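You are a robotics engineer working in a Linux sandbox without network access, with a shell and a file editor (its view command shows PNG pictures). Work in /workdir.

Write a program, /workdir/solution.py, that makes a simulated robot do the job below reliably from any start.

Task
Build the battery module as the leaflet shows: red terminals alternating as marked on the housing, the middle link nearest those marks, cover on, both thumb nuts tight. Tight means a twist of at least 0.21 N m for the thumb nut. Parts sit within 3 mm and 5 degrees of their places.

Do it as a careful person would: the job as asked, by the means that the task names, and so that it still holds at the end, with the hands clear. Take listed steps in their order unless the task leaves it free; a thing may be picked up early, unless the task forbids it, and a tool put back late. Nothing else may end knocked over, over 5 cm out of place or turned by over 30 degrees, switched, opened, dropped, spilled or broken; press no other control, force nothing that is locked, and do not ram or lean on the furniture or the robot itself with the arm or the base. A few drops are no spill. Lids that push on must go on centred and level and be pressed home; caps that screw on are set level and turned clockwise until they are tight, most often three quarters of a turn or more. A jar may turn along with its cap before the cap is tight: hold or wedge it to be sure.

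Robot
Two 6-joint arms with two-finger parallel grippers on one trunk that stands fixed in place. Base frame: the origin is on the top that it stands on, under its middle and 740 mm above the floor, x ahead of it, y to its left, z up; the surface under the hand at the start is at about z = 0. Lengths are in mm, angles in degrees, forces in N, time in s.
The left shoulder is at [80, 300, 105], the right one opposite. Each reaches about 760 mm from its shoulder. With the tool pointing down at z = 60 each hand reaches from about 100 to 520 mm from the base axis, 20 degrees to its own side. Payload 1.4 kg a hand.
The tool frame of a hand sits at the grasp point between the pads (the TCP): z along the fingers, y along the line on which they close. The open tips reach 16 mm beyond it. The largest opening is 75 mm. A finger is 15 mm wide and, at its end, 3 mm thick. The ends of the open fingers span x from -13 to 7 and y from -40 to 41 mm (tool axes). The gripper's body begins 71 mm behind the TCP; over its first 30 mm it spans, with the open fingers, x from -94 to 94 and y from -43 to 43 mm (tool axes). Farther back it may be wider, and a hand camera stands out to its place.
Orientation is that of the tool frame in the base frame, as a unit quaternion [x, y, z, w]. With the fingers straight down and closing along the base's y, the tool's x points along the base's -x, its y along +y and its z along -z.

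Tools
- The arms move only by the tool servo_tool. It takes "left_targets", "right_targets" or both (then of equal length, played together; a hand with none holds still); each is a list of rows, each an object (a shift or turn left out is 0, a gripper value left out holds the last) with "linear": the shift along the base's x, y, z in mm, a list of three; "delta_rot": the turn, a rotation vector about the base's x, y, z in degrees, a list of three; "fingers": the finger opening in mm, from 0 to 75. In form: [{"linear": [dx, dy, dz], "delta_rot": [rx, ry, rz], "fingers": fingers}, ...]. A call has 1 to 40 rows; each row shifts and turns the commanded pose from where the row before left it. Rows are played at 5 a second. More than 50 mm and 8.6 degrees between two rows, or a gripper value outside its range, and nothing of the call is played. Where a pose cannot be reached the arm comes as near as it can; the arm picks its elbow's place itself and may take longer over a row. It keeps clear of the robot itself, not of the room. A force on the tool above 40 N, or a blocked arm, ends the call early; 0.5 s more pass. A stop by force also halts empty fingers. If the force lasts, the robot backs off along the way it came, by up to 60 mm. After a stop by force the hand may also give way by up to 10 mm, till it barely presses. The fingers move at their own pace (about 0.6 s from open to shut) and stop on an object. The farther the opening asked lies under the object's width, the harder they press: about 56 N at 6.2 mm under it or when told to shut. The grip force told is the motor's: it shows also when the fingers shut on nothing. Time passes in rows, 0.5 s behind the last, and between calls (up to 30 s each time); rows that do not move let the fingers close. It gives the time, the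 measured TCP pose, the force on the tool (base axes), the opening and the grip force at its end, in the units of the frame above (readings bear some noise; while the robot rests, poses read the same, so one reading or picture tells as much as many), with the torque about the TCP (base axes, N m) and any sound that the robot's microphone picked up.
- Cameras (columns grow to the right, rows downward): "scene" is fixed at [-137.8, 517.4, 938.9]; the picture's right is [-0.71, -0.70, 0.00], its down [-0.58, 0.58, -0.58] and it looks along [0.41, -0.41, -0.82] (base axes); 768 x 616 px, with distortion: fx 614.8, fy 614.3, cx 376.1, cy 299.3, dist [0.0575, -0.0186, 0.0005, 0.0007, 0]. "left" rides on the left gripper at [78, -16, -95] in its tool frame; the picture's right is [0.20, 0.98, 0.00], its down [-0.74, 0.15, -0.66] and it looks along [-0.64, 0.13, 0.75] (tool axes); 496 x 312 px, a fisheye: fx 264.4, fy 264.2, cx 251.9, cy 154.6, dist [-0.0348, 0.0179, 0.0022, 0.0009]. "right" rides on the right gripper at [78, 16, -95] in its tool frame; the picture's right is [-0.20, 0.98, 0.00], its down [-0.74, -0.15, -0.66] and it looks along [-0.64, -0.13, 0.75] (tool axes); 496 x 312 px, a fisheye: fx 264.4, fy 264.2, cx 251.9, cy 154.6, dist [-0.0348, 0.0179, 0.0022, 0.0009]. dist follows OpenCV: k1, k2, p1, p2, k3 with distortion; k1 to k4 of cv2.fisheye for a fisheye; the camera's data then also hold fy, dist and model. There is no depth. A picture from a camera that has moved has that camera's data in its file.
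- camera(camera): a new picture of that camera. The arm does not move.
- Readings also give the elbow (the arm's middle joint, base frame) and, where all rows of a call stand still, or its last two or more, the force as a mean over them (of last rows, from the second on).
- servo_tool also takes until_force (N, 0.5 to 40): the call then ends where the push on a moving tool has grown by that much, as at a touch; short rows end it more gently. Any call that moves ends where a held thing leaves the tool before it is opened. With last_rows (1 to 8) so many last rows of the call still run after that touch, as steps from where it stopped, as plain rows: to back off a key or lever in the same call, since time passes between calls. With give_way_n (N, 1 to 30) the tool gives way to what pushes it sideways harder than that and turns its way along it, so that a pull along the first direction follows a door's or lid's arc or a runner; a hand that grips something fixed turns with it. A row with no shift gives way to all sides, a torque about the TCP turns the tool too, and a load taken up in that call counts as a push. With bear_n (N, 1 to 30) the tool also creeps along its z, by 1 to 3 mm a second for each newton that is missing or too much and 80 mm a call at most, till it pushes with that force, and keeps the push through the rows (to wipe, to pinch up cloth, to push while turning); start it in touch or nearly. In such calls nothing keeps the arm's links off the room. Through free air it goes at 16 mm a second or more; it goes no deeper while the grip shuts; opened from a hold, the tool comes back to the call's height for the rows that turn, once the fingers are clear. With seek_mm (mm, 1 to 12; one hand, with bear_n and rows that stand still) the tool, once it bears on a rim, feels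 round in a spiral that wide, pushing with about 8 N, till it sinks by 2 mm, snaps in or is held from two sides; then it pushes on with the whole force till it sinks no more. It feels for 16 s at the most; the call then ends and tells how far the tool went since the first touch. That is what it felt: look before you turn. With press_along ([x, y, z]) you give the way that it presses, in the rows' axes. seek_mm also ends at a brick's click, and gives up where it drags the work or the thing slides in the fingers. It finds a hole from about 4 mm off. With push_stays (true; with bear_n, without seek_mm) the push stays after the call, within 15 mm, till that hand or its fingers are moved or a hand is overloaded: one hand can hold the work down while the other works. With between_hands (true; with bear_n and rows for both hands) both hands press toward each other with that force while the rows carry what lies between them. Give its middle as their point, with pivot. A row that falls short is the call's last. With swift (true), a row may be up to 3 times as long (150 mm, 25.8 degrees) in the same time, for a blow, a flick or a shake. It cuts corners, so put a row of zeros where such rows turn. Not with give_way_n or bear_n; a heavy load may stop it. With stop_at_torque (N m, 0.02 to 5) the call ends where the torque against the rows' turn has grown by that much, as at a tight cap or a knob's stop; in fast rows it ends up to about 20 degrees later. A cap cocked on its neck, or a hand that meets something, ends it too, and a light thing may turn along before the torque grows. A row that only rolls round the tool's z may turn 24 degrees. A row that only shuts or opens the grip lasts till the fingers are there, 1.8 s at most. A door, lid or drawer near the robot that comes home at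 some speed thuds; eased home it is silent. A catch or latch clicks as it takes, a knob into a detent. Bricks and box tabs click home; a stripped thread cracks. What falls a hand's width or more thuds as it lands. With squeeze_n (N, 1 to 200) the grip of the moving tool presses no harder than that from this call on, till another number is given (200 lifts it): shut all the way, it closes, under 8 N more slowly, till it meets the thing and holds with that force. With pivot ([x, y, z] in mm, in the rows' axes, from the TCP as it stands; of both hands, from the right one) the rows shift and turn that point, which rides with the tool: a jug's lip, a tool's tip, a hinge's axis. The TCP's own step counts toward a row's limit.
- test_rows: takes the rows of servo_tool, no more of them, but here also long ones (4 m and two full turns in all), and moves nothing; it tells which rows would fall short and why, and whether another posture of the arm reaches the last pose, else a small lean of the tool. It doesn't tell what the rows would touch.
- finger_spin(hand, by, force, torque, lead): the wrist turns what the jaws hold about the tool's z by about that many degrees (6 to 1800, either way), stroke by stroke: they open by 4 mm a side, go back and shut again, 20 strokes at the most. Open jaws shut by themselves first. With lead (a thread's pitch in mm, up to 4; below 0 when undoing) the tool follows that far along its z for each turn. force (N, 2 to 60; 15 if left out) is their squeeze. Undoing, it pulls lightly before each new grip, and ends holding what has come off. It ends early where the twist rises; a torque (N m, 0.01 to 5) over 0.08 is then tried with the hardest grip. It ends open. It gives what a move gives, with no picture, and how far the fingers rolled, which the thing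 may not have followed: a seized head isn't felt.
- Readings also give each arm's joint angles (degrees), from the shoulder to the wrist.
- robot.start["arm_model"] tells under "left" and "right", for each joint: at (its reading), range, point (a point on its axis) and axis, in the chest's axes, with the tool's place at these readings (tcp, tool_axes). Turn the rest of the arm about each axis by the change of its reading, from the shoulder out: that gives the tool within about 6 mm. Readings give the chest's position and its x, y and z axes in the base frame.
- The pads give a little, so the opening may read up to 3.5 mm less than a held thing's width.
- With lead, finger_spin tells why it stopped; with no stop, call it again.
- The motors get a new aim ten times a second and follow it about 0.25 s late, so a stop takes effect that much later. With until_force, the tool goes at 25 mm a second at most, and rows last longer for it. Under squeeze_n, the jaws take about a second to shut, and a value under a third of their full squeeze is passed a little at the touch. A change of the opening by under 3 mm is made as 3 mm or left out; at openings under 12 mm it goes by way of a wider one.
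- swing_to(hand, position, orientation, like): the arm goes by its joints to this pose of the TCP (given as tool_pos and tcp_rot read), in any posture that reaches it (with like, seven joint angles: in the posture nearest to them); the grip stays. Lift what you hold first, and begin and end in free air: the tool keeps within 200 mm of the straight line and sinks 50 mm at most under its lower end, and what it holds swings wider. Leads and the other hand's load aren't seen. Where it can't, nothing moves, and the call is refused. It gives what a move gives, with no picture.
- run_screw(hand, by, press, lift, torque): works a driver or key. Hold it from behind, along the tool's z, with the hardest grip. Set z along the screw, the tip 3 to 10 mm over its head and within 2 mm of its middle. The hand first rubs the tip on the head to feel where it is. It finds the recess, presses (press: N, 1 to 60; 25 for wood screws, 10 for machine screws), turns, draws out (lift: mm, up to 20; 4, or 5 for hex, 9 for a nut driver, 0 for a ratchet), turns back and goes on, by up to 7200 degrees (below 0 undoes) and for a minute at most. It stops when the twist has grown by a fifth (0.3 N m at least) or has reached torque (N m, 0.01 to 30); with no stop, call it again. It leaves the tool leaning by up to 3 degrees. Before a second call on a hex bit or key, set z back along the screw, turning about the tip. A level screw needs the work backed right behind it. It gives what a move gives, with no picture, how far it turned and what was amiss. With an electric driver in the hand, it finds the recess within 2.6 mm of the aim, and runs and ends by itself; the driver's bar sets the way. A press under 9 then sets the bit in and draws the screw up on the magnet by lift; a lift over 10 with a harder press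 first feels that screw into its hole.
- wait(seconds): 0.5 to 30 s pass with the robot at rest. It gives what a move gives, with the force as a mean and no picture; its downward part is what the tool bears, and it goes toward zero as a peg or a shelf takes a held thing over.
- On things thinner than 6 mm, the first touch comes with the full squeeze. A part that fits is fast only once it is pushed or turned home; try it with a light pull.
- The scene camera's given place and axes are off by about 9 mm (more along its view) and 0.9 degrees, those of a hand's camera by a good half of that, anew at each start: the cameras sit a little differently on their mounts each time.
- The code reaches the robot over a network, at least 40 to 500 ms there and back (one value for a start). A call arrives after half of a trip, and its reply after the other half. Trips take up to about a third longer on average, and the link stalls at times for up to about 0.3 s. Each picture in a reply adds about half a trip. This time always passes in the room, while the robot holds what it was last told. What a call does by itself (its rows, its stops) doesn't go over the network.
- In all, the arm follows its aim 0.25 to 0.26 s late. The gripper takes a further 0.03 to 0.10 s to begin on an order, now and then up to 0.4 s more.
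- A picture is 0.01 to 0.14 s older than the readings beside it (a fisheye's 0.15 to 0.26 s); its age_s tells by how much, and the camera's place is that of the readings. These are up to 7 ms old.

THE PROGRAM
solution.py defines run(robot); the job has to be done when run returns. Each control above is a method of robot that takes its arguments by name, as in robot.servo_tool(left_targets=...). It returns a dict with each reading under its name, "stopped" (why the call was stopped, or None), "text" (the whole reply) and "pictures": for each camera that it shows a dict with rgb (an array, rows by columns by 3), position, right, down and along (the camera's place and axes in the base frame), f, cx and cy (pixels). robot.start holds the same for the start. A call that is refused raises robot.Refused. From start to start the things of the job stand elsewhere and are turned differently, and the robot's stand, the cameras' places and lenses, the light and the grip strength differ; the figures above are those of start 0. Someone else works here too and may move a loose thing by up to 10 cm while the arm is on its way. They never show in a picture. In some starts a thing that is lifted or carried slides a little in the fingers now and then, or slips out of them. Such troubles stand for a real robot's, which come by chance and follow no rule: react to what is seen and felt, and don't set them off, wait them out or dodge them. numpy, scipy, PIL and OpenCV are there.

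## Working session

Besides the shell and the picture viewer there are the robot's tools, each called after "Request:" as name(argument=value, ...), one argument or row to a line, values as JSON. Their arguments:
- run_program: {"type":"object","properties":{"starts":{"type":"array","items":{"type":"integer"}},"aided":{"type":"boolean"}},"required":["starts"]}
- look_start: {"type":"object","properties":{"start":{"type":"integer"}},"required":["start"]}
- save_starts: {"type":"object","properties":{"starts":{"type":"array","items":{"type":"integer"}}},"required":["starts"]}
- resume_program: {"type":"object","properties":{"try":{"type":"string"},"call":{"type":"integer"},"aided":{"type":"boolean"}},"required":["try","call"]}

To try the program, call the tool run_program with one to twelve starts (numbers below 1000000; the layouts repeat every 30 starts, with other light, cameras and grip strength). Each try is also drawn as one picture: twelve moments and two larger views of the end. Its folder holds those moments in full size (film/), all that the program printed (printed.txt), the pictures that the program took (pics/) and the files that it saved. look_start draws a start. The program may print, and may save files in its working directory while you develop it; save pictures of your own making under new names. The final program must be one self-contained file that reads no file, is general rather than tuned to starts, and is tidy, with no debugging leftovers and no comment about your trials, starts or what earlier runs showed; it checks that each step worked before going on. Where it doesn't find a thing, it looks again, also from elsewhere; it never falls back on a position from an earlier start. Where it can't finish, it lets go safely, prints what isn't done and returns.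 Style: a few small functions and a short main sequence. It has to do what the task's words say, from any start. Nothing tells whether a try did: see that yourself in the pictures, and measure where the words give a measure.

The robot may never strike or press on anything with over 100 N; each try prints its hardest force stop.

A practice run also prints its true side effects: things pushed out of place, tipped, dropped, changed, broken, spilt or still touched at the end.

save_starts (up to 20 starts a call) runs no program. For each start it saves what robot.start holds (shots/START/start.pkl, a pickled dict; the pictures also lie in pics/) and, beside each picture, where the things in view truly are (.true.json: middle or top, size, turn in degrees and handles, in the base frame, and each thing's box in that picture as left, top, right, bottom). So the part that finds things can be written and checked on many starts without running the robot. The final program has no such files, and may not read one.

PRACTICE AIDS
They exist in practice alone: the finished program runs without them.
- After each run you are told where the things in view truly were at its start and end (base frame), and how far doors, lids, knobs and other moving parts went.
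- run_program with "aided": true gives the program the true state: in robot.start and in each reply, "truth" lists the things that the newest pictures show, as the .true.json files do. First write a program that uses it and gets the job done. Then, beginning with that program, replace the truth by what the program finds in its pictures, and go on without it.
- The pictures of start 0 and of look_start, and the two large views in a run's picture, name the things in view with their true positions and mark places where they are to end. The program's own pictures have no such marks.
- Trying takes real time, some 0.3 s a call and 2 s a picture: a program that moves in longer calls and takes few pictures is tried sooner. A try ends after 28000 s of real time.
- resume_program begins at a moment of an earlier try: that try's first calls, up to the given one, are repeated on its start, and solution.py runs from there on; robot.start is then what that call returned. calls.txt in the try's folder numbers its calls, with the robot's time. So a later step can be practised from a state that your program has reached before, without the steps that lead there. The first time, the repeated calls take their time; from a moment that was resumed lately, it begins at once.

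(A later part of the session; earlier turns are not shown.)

```bash
cd /workdir/src; cat a_frames.py | head -40; cat c_parts.py g_find.py
```

```text
"""Builds the battery module: separators, cells, links, cover, thumb nuts.

Every part has a solid model whose outline is fitted to the edges in the pictures. The housing
is the landmark that calibrates the arms. Lengths are in mm and angles in degrees.
"""
import contextlib
import copy
import functools
import itertools
from collections import namedtuple

import cv2
import numpy as np
from numpy.linalg import inv, norm
from scipy.spatial.transform import Rotation


class Trouble(Exception):
    """A step did not work."""


class Barred(Trouble):
    """An arm has no free way."""


class Moved(Trouble):
    """A part is not where the plan has it."""


# ---------------------------------------------------------------- frames

def shift(x=0.0, y=0.0, z=0.0):
    pose = np.eye(4)
    pose[:3, 3] = x, y, z
    return pose


def turn(axis, degrees):
    """The turn about axis 0, 1 or 2; an array of angles gives an array of turns."""
    angle = np.radians(degrees)
PITCH, FLOOR, RIM, POST, SHOULDER, STUD = 38.3, 16, 55.5, 102.5, 132.5, 148
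CELL_TOP, TERMINAL, ROW, COVER_THICK = 98, 108, 16, 5
SLOTS = [shift(x, 0, 8) for x in (-42, 0, 42)]
BOTH = -1, 1
# The leaflet's steps, with the seats in the housing's frame; its marks are on the side of negative y.
SEATS = {
    'separator': [shift(k * PITCH, 0, FLOOR) for k in (-1, 0, 1)],
    'cell': [shift((k - 1.5) * PITCH, 0, FLOOR) @ turn(2, 180 * k) for k in range(4)],
    'link': [shift(k * PITCH, ROW if k else -ROW, FLOOR + CELL_TOP) for k in (-1, 0, 1)],
    'cover': [shift(0, 0, SHOULDER)],
    'nut': [shift(POST * i, 0, SHOULDER + COVER_THICK) for i in BOTH]}

MODELS = {
    'housing': Model(
        [box(0, 0, 287.4, 127.3, 0, 6, STEEL), box(0, 0, 240, 100, 6, FLOOR, STEEL)]
        + [box(100 * i, 57 * j, 28.7, 12, 6, 17, AMBER) for i in BOTH for j in BOTH]
        + [box(127.6 * i, 0, 12, 58.8, 6, 17, AMBER) for i in BOTH]
        + [box(0, 30.7 * j, 149, 3.5, FLOOR, RIM, BLACK) for j in BOTH]
        + [box(72.8 * i, 0, 3.5, 64.8, FLOOR, RIM, BLACK) for i in BOTH]
        + [box(k * PITCH, 0, 11, 62, FLOOR, RIM - 2, BLACK) for k in (-1, 0, 1)]
        + [box(k * PITCH, -32.4, 28, .4, 22.8, 44.7, RED) for k in (-1.5, .5)]
        + [rod(POST * i, 0, 7.25, FLOOR, SHOULDER, STEEL, 6) for i in BOTH]
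        + [rod(POST * i, 0, 3, SHOULDER, STUD, STEEL, 8) for i in BOTH]),
    'leaflet': Model(
        [([(-210, -95, 0), (210, -95, 0), (210, -88, 0), (-210, -88, 0)],
          [(-210, 56, 262), (210, 56, 262), (210, 63, 262), (-210, 63, 262)], PAPER),
         box(0, 4, 420, 184, 0, 3, BULK), box(0, 20, 300, 8, 0, 180, BULK)]),
    'holder': Model([box(0, 0, 123, 70, 0, 7.5, STEEL), box(0, 0, 99, 69, 7.5, 32, STEEL)]),
    'separator': Model([box(0, 0, 4, 55.4, 0, 93.7, TAN)]),
    'cell': Model(
        [box(0, 0, 25.6, 55.4, 0, 96, BLUE), box(0, 0, 24.5, 54, 96, 96.3, STEEL),
         box(0, -ROW, 21.3, 20.3, 96, CELL_TOP, RED), box(0, ROW, 21.3, 20.3, 96, CELL_TOP, BLACK)]
        + [rod(0, ROW * j, 3.5, CELL_TOP, TERMINAL, STEEL, 8) for j in BOTH]),
    'link': Model(
        [box(0, 0, 56, 17, 0, 2, COPPER), box(0, 0, 17.3, 16.5, 2, 16.5, ORANGE)]
        + [rod(19.1 * i, 0, 4.9, 1.9, 2.1, OTHER) for i in BOTH]),
    'cover': Model(
        [box(0, 0, 232, 58, 4.5, COVER_THICK, OTHER), box(0, 0, 60, 12.4, COVER_THICK, 25, BLACK)]
        + [prism([(82 * i - 7.3, -7), (82 * i + 7.3, -7), (82 * i, 6.5)], 5, 5.1, YELLOW) for i in BOTH]),
    'nut': Model(
        [rod(0, 0, 14.1, 5, 16, BRASS, 20), rod(0, 0, 6.6, .1, 5, BRASS)]
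        + [rod(0, 0, 2.8, z, z + .1, HOLE) for z in (0, 16)]),
    'mast': Model([rod(0, 0, 50, 0, 45, BULK), rod(0, 0, 42, 45, 75, BULK),
                   (rod(0, 0, 26, 75, 650, BULK, 8)[0], rod(-200, 0, 30, 75, 650, BULK, 8)[1], BULK)]),
    'wall': Model([box(0, 100, 2000, 200, 0, 900, BULK)]),
}

# Cuts through a finger, from its tip: z, front and back x, inner and outer y beyond the gap.
FINGER_CUTS = [(14.2, 5.7, -5.5, .1, 2.9), (-1.6, 5.7, -19.6, .2, 5.5),
               (-15.1, 6.1, -32, 1.1, 8.1), (-51, 6.1, -64.3, 3.2, 23.1)]


def finger(sign):
    rings = [[(front, sign * inner, z), (front, sign * outer, z), (back, sign * outer, z), (back, sign * inner, z)]
             for z, front, back, inner, outer in FINGER_CUTS]
    solids = [(low, high, BLACK) for low, high in zip(rings, rings[1:])]
    return Model(solids + [box(-45, sign * 14, 103, 26, -68, -51, BULK)])


FINGERS = {sign: finger(sign) for sign in BOTH}
GRIPPER = Model([box(-42, 0, 94, 90, -95, -66, BULK), rod(-44, 0, 32, -170, -95, BULK, 8)], 6)
CAMERA = Model([box(0, 0, 30, 30, -26, 4, BULK)], 4)
LINKS = [Model([rod(0, 0, 54, -105, 40, BULK)], 3)] + [Model([solid], 15) for solid in (
    box(0, 0, 64, 84, 25, 295, BULK), box(-52, 0, 76, 70, -20, 275, BULK),
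    box(0, 0, 64, 70, -25, 50, BULK), box(-32, 0, 126, 60, -30, 30, BULK))]
# The space round an arm's foot plate that the robot keeps its hands out of.
OVAL = np.array([(35, 92), (22, 105), (-22, 105), (-35, 92), (-35, -92), (-22, -105), (22, -105), (35, -92)])
FOOT = Model([prism(OVAL, -105, -61, BULK),
              (prism(OVAL, -61, 0, BULK)[0], prism(OVAL * (.63, .88), 0, -48, BULK)[1], BULK)])


class Thing:
    """Something with a shape and a pose; once it is part of the module it also has a seat."""

    def __init__(self, kind, pose, model=None, margin=0, rest=np.eye(4)):
        self.kind, self.pose, self.model, self.margin = kind, pose, model or MODELS[kind], margin
        self.rest, self.seat, self.mishaps = rest, None, []
        self.round = kind == 'nut' and abs(rest[2, 2]) > .5


def lying(kind, pose):
    """The part, turned like this pose, with its first solid over the origin and its lowest point on the bench."""
    corners, middle = carry(pose, MODELS[kind].edges[:, 0]), np.mean(MODELS[kind].solids[0][:2], axis=(0, 1))
    return shift(*-carry(pose, middle)[0, :2], -corners[:, 2].min()) @ pose


# The ways in which a part can come to rest: upright first, then fallen over.
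RESTS = {kind: [SLOTS[1] if kind == 'separator' else shift()] + [lying(kind, turn(*fall)) for fall in falls]
         for kind, falls in {'holder': [], 'cover': [], 'separator': [(1, 90)], 'link': [(0, 90), (0, 180)],
                             'cell': itertools.product((0, 1), (90, -90)), 'nut': [(1, 90), (1, 180)]}.items()}


def upright(pose):
    return pose[2, 2] > .5


def bodies(things, upset=False):
    """The things as one rigid body on the bench: as it rests now and, if it may be upset, in every other way.

    A lying separator is so brightly lit that it may lose its colour.
    """
    first = things[0]
    rests = sorted(RESTS[first.kind], key=lambda rest: -rest[2, :3] @ first.pose[2, :3])
    for rest in rests if upset else rests[:1]:
        slots = [rest @ inv(first.pose) @ thing.pose for thing in things]
        solids = [(carry(slot, low), carry(slot, high), PALE if colour == TAN and not upright(rest) else colour)
                  for thing, slot in zip(things, slots) for low, high, colour in thing.model.solids]
        yield Thing(first.kind, first.pose @ inv(rests[0]), Model(solids), rest=rest)


def move_together(things, pose):
    """Moves the things as one rigid body, so that the first gets this pose."""
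    change = pose @ inv(things[0].pose)
    for thing in things:
        thing.pose = change @ thing.pose


# ---------------------------------------------------------------- finding things

GRID = np.stack(np.meshgrid(np.arange(-150, 850, 6.), np.arange(-800, 800, 6.)), -1)
# Doubts are standard deviations of a step in the thing's own frame.
ROUGH_CAMERA = np.array([12, 12, 12, 3, 3, 3])
CAMERA_DOUBT = np.array([2, 2, 2, .4, .4, .4])
# The colour and height by which things are spotted, and the step between the turns to try.
SIGNS = {'holder': (TAN, 70, 10), 'separator': (TAN, 70, 10), 'cell': (BLUE, 45, 15),
         'cover': (YELLOW, 5, 5), 'link': (ORANGE, 11, 15), 'nut': (BRASS, 12, 15)}
MARKS = {'housing': [(100 * i, 57 * j, 0) for i in BOTH for j in BOTH] + [(128 * i, 0, 0) for i in BOTH],
         'cover': [(82 * i, 0, 0) for i in BOTH]}


def grid_at(height):
    return np.dstack([GRID, np.full(GRID.shape[:2], height)])


def vote(views, colour, height, scene):
    """For each spot of the grid: the share of views with that colour there, and how many see it."""
    total = count = 0
    for view in views:
        pixels, free = view.sees(grid_at(height), scene)
        total, count = total + free * sample(view.maps[colour], pixels), count + free
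    return total / (count + .5), count


def peaks(votes, blur, marks):
    """The spots, best first, round which the blurred votes show these marks at some turn."""
    votes, match = np.log(cv2.GaussianBlur(votes, (0, 0), blur / 6) + .02), -np.inf
    for offsets in np.round(carry(turn(2, np.arange(0, 180, 4)), marks) / 6).astype(int):
        match = np.maximum(match, np.mean([np.roll(votes, -offset[:2], (1, 0)) for offset in offsets], axis=0))
    tops = (match == cv2.dilate(match, np.ones((7, 7)))) & (match > np.log(.045))
    return GRID[tops][np.argsort(-match[tops])]


def best_views(views, thing, scene, count=3):
    """Copies of the views that show most of the thing's outline."""
    sizes = [len(Outline(view, thing, scene + [thing]).points) for view in views]
    return [copy.copy(views[k]) for k in np.argsort(sizes)[::-1][:count] if sizes[k] > 8]


def agreement(results, item):
    """The share of outline points that agree, over the pairs of a fit with this view or thing."""
    good, count = np.sum([result for pair, result in results.items() if item in pair], axis=0)
    return good / (count + 8)


def terminals_show(views, pose):
    """How clearly the views show steel rather than bench where a cell at this pose has its terminals."""
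    total = 0
    for view in views:
        points = carry(inv(view.pose) @ pose, [(0, ROW * j, TERMINAL - 3) for j in BOTH])
        bare = view.covers(points) & (view.cast(unit(points), [Thing('cell', pose)])[1] == STEEL)
        total += (bare * sample(view.maps[STEEL] - view.maps[TABLE], view.project(points[None]))).sum()
    return total


def pinpoint(views, thing, scene, reach, twist, afresh=False):
    """Fits a standing thing, and views that may each be a little off; returns its agreement.

    A box can look much the same at other turns, and a cell the other way round; a fresh fit tries those too.
    """
    def guess(angle):
        scan(views, thing, scene, reach, [0] if angle is None else angle + np.array([-5, 0, 5]), reach + 1)
        doubt = np.array([reach, reach, 0, 0, 0, 0 if thing.round else twist if angle is None else 8])
        results = fit(views, [thing], scene + [thing], {thing: doubt, **dict.fromkeys(views, CAMERA_DOUBT)})
        note('guess', angle, agreement(results, thing), yaw(thing.pose))
        return agreement(results, thing) - (0 if angle is None else .05)

    turns = [*range(-45, 46, 15)] + [180] * (thing.kind == 'cell' or not upright(thing.rest))
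    worth = best_guess([*views, thing], guess, [None, *turns] if afresh and not thing.round else [None])
    if thing.kind == 'cell' and not upright(thing.rest):
        thing.pose = max(thing.pose @ turn(2, (0, 180)), key=lambda pose: terminals_show(views, pose @ thing.rest))
    return worth


def match(views, body, scene, reach=18):
    """Fits a body that is only roughly placed and may have any turn; returns its agreement."""
    reach = 48 if body.kind == 'holder' else reach
    scan(views, body, scene, reach, [0] if body.round else range(0, 360, SIGNS[body.kind][2]), 11 if reach < 20 else 17)
    quality = pinpoint(views, body, scene, 8, 12)
    return pinpoint(views, body, scene, 8, 12, afresh=True) if .25 < quality < .6 else quality


def candidates(shape, views, scene, count, area):
    """Copies of a body where the views show it within an area of the grid, with their agreements.

    A fallen body is the less likely one, and it has to show in more than one view.
    """
    colour, height, _ = SIGNS[shape.kind]
    height, fallen, found = min(height, .7 * shape.model.high[2]), not upright(shape.rest), {}
    pale = PALE in shape.model.colours
    votes = np.mean([vote(views, each, height, scene)[0] for each in [colour] + [PALE] * pale], axis=0) * area
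    blur = 16 if pale or shape.kind == 'holder' else 5
    for place in peaks(votes, blur, MARKS.get(shape.kind, [(0, 0, 0)]))[:2 * count + 4]:
        body, known = Thing(shape.kind, shift(*place), shape.model, rest=shape.rest), scene + list(found)
        chosen = best_views(views, body, known)
        if len(chosen) > fallen and gap(shift(*place, height)[None, :3, 3], known)[0] > 8:
            quality = match(chosen, body, known) - .06 * fallen
            note('spot', body.kind, body.pose, quality, len(chosen), body.rest[2, :3])
            if quality > .37:
                found[body] = quality
    return found


def spot(shapes, views, scene, count, area):
    """Up to that many new bodies of these shapes that the views show within an area of the grid."""
    found, chosen = {}, []
    for shape in shapes:
        found.update(candidates(shape, views, scene, count, area))
    for body in sorted(found, key=found.get, reverse=True):
        if gap(carry(body.pose, body.model.middle), scene + chosen)[0] > 4:
            chosen.append(body)
    return chosen[:count]


def spot_housing(views):
    """The housing, known by its amber clamps, or None."""
    for place in peaks(vote(views, AMBER, 14, [])[0], 12, MARKS['housing'])[:3]:
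        for view in best_views(views, Thing('housing', shift(*place) @ turn(2, -90)), [], 4):
            housing = Thing('housing', shift(*place))
            scan([view], housing, [], 50, range(-180, 1, 10), 13)
            scan([view], housing, [], 12, range(-6, 7, 3), 7)
            results = fit([view], [housing], [housing], {view: ROUGH_CAMERA}, (12, 10, 8, 6, 4, 3, 2))
            note('housing', housing.pose, agreement(results, view))
            if agreement(results, view) > .5:
                return housing
    return None


def spot_wall(views, housing):
    """The wall behind the bench: it stands where the green mat ends."""
    green, count = vote(views, TABLE, 0, [housing])
    behind = carry(inv(housing.pose), grid_at(0))[..., 1]
    mat = cv2.erode(((green > .5) & (count > 1)).astype(np.uint8), np.ones((3, 3))) > 0
    return Thing('wall', housing.pose @ shift(y=np.percentile(behind[mat], 99.8) + 6))


def spot_leaflet(views, housing):
    leaflet = Thing('leaflet', housing.pose @ shift(y=240))
    chosen = best_views(views, leaflet, [housing], 5)
    scan(chosen, leaflet, [housing], 130, range(-12, 13, 3), 33)
    quality = pinpoint(chosen, leaflet, [housing], 8, 12)
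    note('leaflet', leaflet.pose, quality)
    return leaflet if quality > .3 else None


def spot_mount(views, arm):
    """Where the camera sits on the hand, from the outline of the fingers, or None."""
    steps, doubt = [], np.array([5, 5, 5, .4, .4, .4])
    for view in (copy.copy(view) for view in views if view.arm is arm):
        fingers = [Thing('finger', shift(y=sign * view.postures[arm][1] / 2), FINGERS[sign]) for sign in BOTH]
        view.pose, view.blockers = arm.mount, []
        results = fit([view], fingers, fingers, {view: doubt}, (24, 24, 16, 12, 8, 6, 4, 3, 2))
        steps.append((agreement(results, view), to_step(inv(arm.mount) @ view.pose)))
    best = max(quality for quality, _ in steps)
    good = [step for quality, step in steps if quality > best - .1]
    return arm.mount @ to_pose(np.median(good, axis=0)) if best > .5 else None
```

```bash
cd /workdir/src; cat h_bench.py
```

```text
# ---------------------------------------------------------------- the bench

class Bench:
    """The robot's arms and cameras, and what is known of the things in front of them."""

    def __init__(self, robot):
        self.robot, self.arms = robot, [Arm(robot, 'left'), Arm(robot, 'right')]
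        self.arms[0].other, self.arms[1].other = self.arms[::-1]
        self.overview = View(robot.start['pictures']['scene']).pose
        self.housing, self.things, self.area, self.faults = None, [], None, []
        self.lost = [Thing('holder', shift())] + [Thing('separator', slot) for slot in SLOTS]
        self.lost += [Thing(kind, shift()) for kind, seats in SEATS.items() for _ in seats if kind != 'separator']

    def loose(self, kind):
        return [thing for thing in self.things if thing.kind == kind and thing.seat is None]

    def module(self):
        return [thing for thing in self.things if thing.seat is not None]

    def besides(self, *things):
        return [thing for thing in self.things if thing not in things]

    def group(self, thing):
        """The things that move with this one: the holder and its separators go together."""
        things = self.things + self.lost
        holder = next(each for each in things if each.kind == 'holder')
        rack = [holder] + [each for each in things if each.kind == 'separator'
                           and min(apart(holder.pose @ slot, each.pose)[0] for slot in SLOTS) < 6]
        return rack if thing in rack else [thing]

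    def lose(self, thing):
        group = self.group(thing)
        self.things, self.lost = self.besides(*group), self.lost + group

    def stage(self, view):
        """Sets a view's pose, and what of the robot it shows, from the arms' postures."""
        view.pose = view.arm.tool(view.postures[view.arm][0]) @ view.arm.mount if view.arm else self.overview
        view.blockers = [(model, inv(view.pose) @ pose) for arm, posture in view.postures.items()
                         for model, pose in arm.pieces(*posture) if (arm, model) != (view.arm, CAMERA)]
        return view

    def look(self, arm=None):
        """A new view from this arm's camera, or from the scene camera."""
        name = arm.side if arm else 'scene'
        view = View(self.robot.camera(camera=name)['pictures'][name], arm)
        view.postures = {each: (each.angles, each.opening) for each in self.arms}
        if arm:
            arm.places.append((arm.tool() @ arm.mount)[:3, 3])
        return self.stage(view)

    def travel(self, arm, goal):
        arm.anchor()
        if slack(goal) < 0:
            raise Trouble('a place is out of reach')
        arm.follow(route(arm, goal, self.besides(arm.load) + arm.other.body()))

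    def face(self, arm, points, distance, plan=None):
        """Brings the arm's camera to a new place where it sees the points well, from about that far.

        With a plan (postures that the other arm will take) it keeps out of their way, looks across
        the other camera's line of sight in the last of them, and may stay where it is.
        """
        def worth(local):
            ratio = norm(local, axis=-1) / distance
            return (sample(window, view.project(local)) > .9) * (local[..., 2] > 0) * ratio ** 2 / (.5 + ratio ** 4)

        view = copy.copy(arm.lens)
        view.arm, view.postures = arm, {arm: (arm.angles, arm.opening)}
        window = self.stage(view).depths([]) > 150
        window = cv2.erode(window.astype(np.float32), np.ones((5, 5)), borderValue=0)
        window = cv2.resize(window, None, fx=6, fy=6)
        postures, others = np.vstack([arm.angles, lookouts()]), [arm.other.angles, *(plan or [])]
        cameras = arm.tool(postures) @ arm.mount
        scores = np.concatenate([worth(carry(inv(part), points)).sum(1) for part in np.array_split(cameras, 16)])
        liking = 1 - abs(postures - arm.angles).max(1) / 900
        for place in [] if plan else arm.places[-8:]:
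            liking *= np.clip(norm(cameras[:, :3, 3] - place, axis=1) / 90, .1, 1)
        if plan:
            eyes = np.vstack([cameras[:, :3, 3], (arm.other.tool(plan[-1]) @ arm.other.mount)[:3, 3]])
            rays = unit(eyes - points.mean(0))
            liking *= 1.2 - (rays[:-1] @ rays[-1]) ** 2
        liking[0] *= 1.2
        things = self.things + [piece for angles in others for piece in arm.other.body(angles)]
        rooms, found = {}, []
        for k in [0, *np.argsort(-scores * liking)[:600], *range(1, 400)]:
            if sum(room > 22 for room in rooms.values()) < 24:
                rooms[k] = clearance(arm, postures[k][None], things, arm.opening)[0][0]
        enough = np.clip(max(rooms.values()) - 4, -12, 22)
        for k in [k for k in rooms if rooms[k] > enough][:24]:
            view.postures = {arm: (postures[k], arm.opening), arm.other: (others[-1], 30)}
            local = carry(inv(self.stage(view).pose), points)
            free = view.cast(unit(local), self.things)[0] > norm(local, axis=1) - 25
            found.append(((worth(local) * free).sum() * liking[k], k))
        for _, k in sorted(found, reverse=True)[:4]:
            with contextlib.suppress(Trouble):
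                return self.travel(arm, postures[k]) if k else None
        raise Trouble(f'the {arm.side} arm finds no place to look from')


@functools.cache
def lookouts():
    """Many postures that hold a camera high over the bench, looking down."""
    postures = RANDOM.uniform((-105, -65, 38, 20, -50, -100), (105, 55, 130, 82, 50, 100), (60000, 6))
    tool = chain(postures)[-1]
    x, y, z = tool[:, :3, 3].T
    return postures[(z > 70) & (z < 300) & (np.hypot(x, y) > 170) & (tool[:, 2, :3] @ (-.64, 0, .75) < -.4)]


def sightings(bench, views, rough=False):
    """The views that show the housing well, each with the camera's pose that this tells."""
    found = []
    for view in views:
        if len(Outline(view, bench.housing, bench.things).points) > 100:
            moved = copy.copy(view)
            if rough:
                swivel(moved, bench.housing, bench.things)
            results = fit([moved], [bench.housing], bench.things, {moved: ROUGH_CAMERA}, (10, 8, 6, 4, 3, 2))
            note('register', view.arm and view.arm.side, agreement(results, moved), inv(view.pose) @ moved.pose)
            if agreement(results, moved) > .45:
                found.append((view, moved.pose))
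    return found


def register(bench, views, rough=False):
    """Calibrates the arms and the scene camera on the housing in these views."""
    for view, pose in sightings(bench, views, rough):
        if view.arm:
            view.arm.sightings.append((view.postures[view.arm][0], pose, bench.housing.pose))
            view.arm.calibrate()
        else:
            bench.overview = pose


def first_views(bench, bearings):
    """Views from close over the arms' own bases, where nothing can be in the way."""
    views = []
    for arm in bench.arms:
        for bearing, heading in bearings:
            place = shift(*arm.base[:2, 3]) @ turn(2, bearing * arm.sign) @ shift(195, 0, 200)
            raised = [arm.angles - (0, 15, 0, 0, 0, 0)] if arm.tool()[2, 3] < 160 else []
            arm.follow(arm.sweep(*raised, arm.solve(place @ aim(heading * arm.sign, 15))))
            views.append(bench.look(arm))
    return views + [bench.look()]


def insist(bench, views, what, finder, *given):
    """What a finder makes of the views; while that is nothing, views from other places are added."""
    for bearings in [], [(-45, 25), (-10, -25)], [(15, 10), (-70, 20)]:
        views += first_views(bench, bearings) if bearings else []
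        if (found := finder([bench.stage(view) for view in views], *given)) is not None:
            return found
    raise Trouble(f'the {what} is not in sight')


def survey(bench):
    """Finds the housing and the furniture and calibrates the arms; returns the views taken."""
    views = first_views(bench, [(0, 0), (-60, 0), (-25, 0)])
    for arm in bench.arms:
        arm.mount = insist(bench, views, arm.side + ' hand', spot_mount, arm)
    bench.housing = insist(bench, views, 'housing', spot_housing)
    bench.things = [bench.housing]
    steps = [to_step(view.pose @ inv(pose) @ bench.housing.pose) for view, pose in sightings(bench, views, True)]
    bench.housing.pose = to_pose(np.mean(steps, axis=0) * (1, 1, 0, 0, 0, 1))
    bench.housing.seat = bench.housing.pose
    register(bench, views, rough=True)
    leaflet = insist(bench, views, 'leaflet', spot_leaflet, bench.housing)
    wall = spot_wall(views, bench.housing)
    middle = sum(arm.frames(arm.angles)[0][:2, 3] for arm in bench.arms) / 2
    bench.things += [leaflet, wall, Thing('mast', shift(*middle - (60, 0)))]
    x, y, _ = np.moveaxis(carry(inv(bench.housing.pose), grid_at(0)), -1, 0)
    reach = np.min([norm(GRID - arm.base[:2, 3], axis=2) for arm in bench.arms], axis=0)
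    free = gap(grid_at(2).reshape(-1, 3), bench.things).reshape(reach.shape) > 0
    bench.area = (abs(x) < 640) & (y > -430) & (reach > 60) & (reach < 760) & free
    for arm, side in itertools.product(bench.arms, (-130, 130, 0)):
        points = carry(bench.housing.pose, bench.housing.model.skin[::40])
        around = carry(bench.housing.pose @ shift(side, -.4 * abs(side)), bench.housing.model.skin[::40] * (1, 2, 0))
        with contextlib.suppress(Trouble):
            bench.face(arm, np.vstack([points, around]), 330 if side else 250)
        views.append(bench.look(arm))
        register(bench, views[-1:], rough=len(arm.sightings) < 3)
    return [bench.stage(view) for view in views]


def recognise(bench, views, area):
    """Takes those of the lost things that the views show within an area back among the known ones."""
    for kind in SIGNS:
        groups = [bench.group(thing) for thing in bench.lost if thing.kind == kind == bench.group(thing)[0].kind]
        shapes = bodies(groups[0], any(group[0].mishaps for group in groups)) if groups else []
        for group, body in zip(groups, spot(shapes, views, bench.things, len(groups), area)):
            move_together(group, body.pose @ body.rest)
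            bench.things, bench.lost = bench.things + group, [each for each in bench.lost if each not in group]


def explore(bench, arm, views, area):
    """A view of what the views show least of an area, and of spots that have a lost thing's colour."""
    points, seen, hints = grid_at(20)[::3, ::3][area[::3, ::3]], 0, 0
    for view in views:
        seen += view.sees(points[None], bench.things)[1][0] / (1 + (norm(points - view.pose[:3, 3], axis=1) / 550) ** 4)
    for kind in {thing.kind for thing in bench.lost} if views else ():
        hints += cv2.blur(vote(views, *SIGNS[kind][:2], bench.things)[0], (3, 3))[::3, ::3][area[::3, ::3]] ** 2
    weights = np.exp(-1.5 * seen) + 100 * hints + np.zeros(len(points))
    chosen = RANDOM.choice(len(points), 400, p=weights / weights.sum())
    bench.face(arm, points[chosen], 330)
    return bench.look(arm)


def search(bench, views=()):
    """Looks from one place after another till no thing is lost; without views, first where it last was."""
    area = bench.area
    if bench.lost and not views:
        area = area & np.any([norm(GRID - thing.pose[:2, 3], axis=2) < 150 for thing in bench.lost], axis=0)
    for attempt in range(12):
        if len(views) > 1:
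            recognise(bench, views, area)
        if not bench.lost:
            return
        area = area if attempt < 4 and area.any() else bench.area
        for arm in bench.arms:
            if attempt > 1 or norm(GRID[area].mean(0) - arm.base[:2, 3]) < 620:
                with contextlib.suppress(Trouble):
                    views = [*views[-18:], explore(bench, arm, views, area)]
    raise Trouble('not in sight: ' + ', '.join(thing.kind for thing in bench.lost))
```

```bash
cd /workdir; ls runs shots | grep -o -E "[0-9]+$" | sort -n | uniq | tr '\n' ' '; cmp solution.py dev/final_048.py && echo same
```

```text
0 1 2 3 4 5 6 7 8 9 10 11 12 13 14 15 16 17 18 19 20 21 22 23 24 25 26 27 28 29 30 31 32 33 34 35 36 37 38 39 40 41 42 43 44 45 46 47 48 49 50 51 52 53 54 55 56 57 58 59 62 66 67 68 69 71 72 74 80 81 82 84 88 89 92 96 97 98 99 110 111 112 114 122 126 128 131 137 140 141 142 144 148 149 150 151 153 154 155 157 160 162 163 164 165 166 167 168 169 170 171 180 182 186 188 189 191 196 same
```

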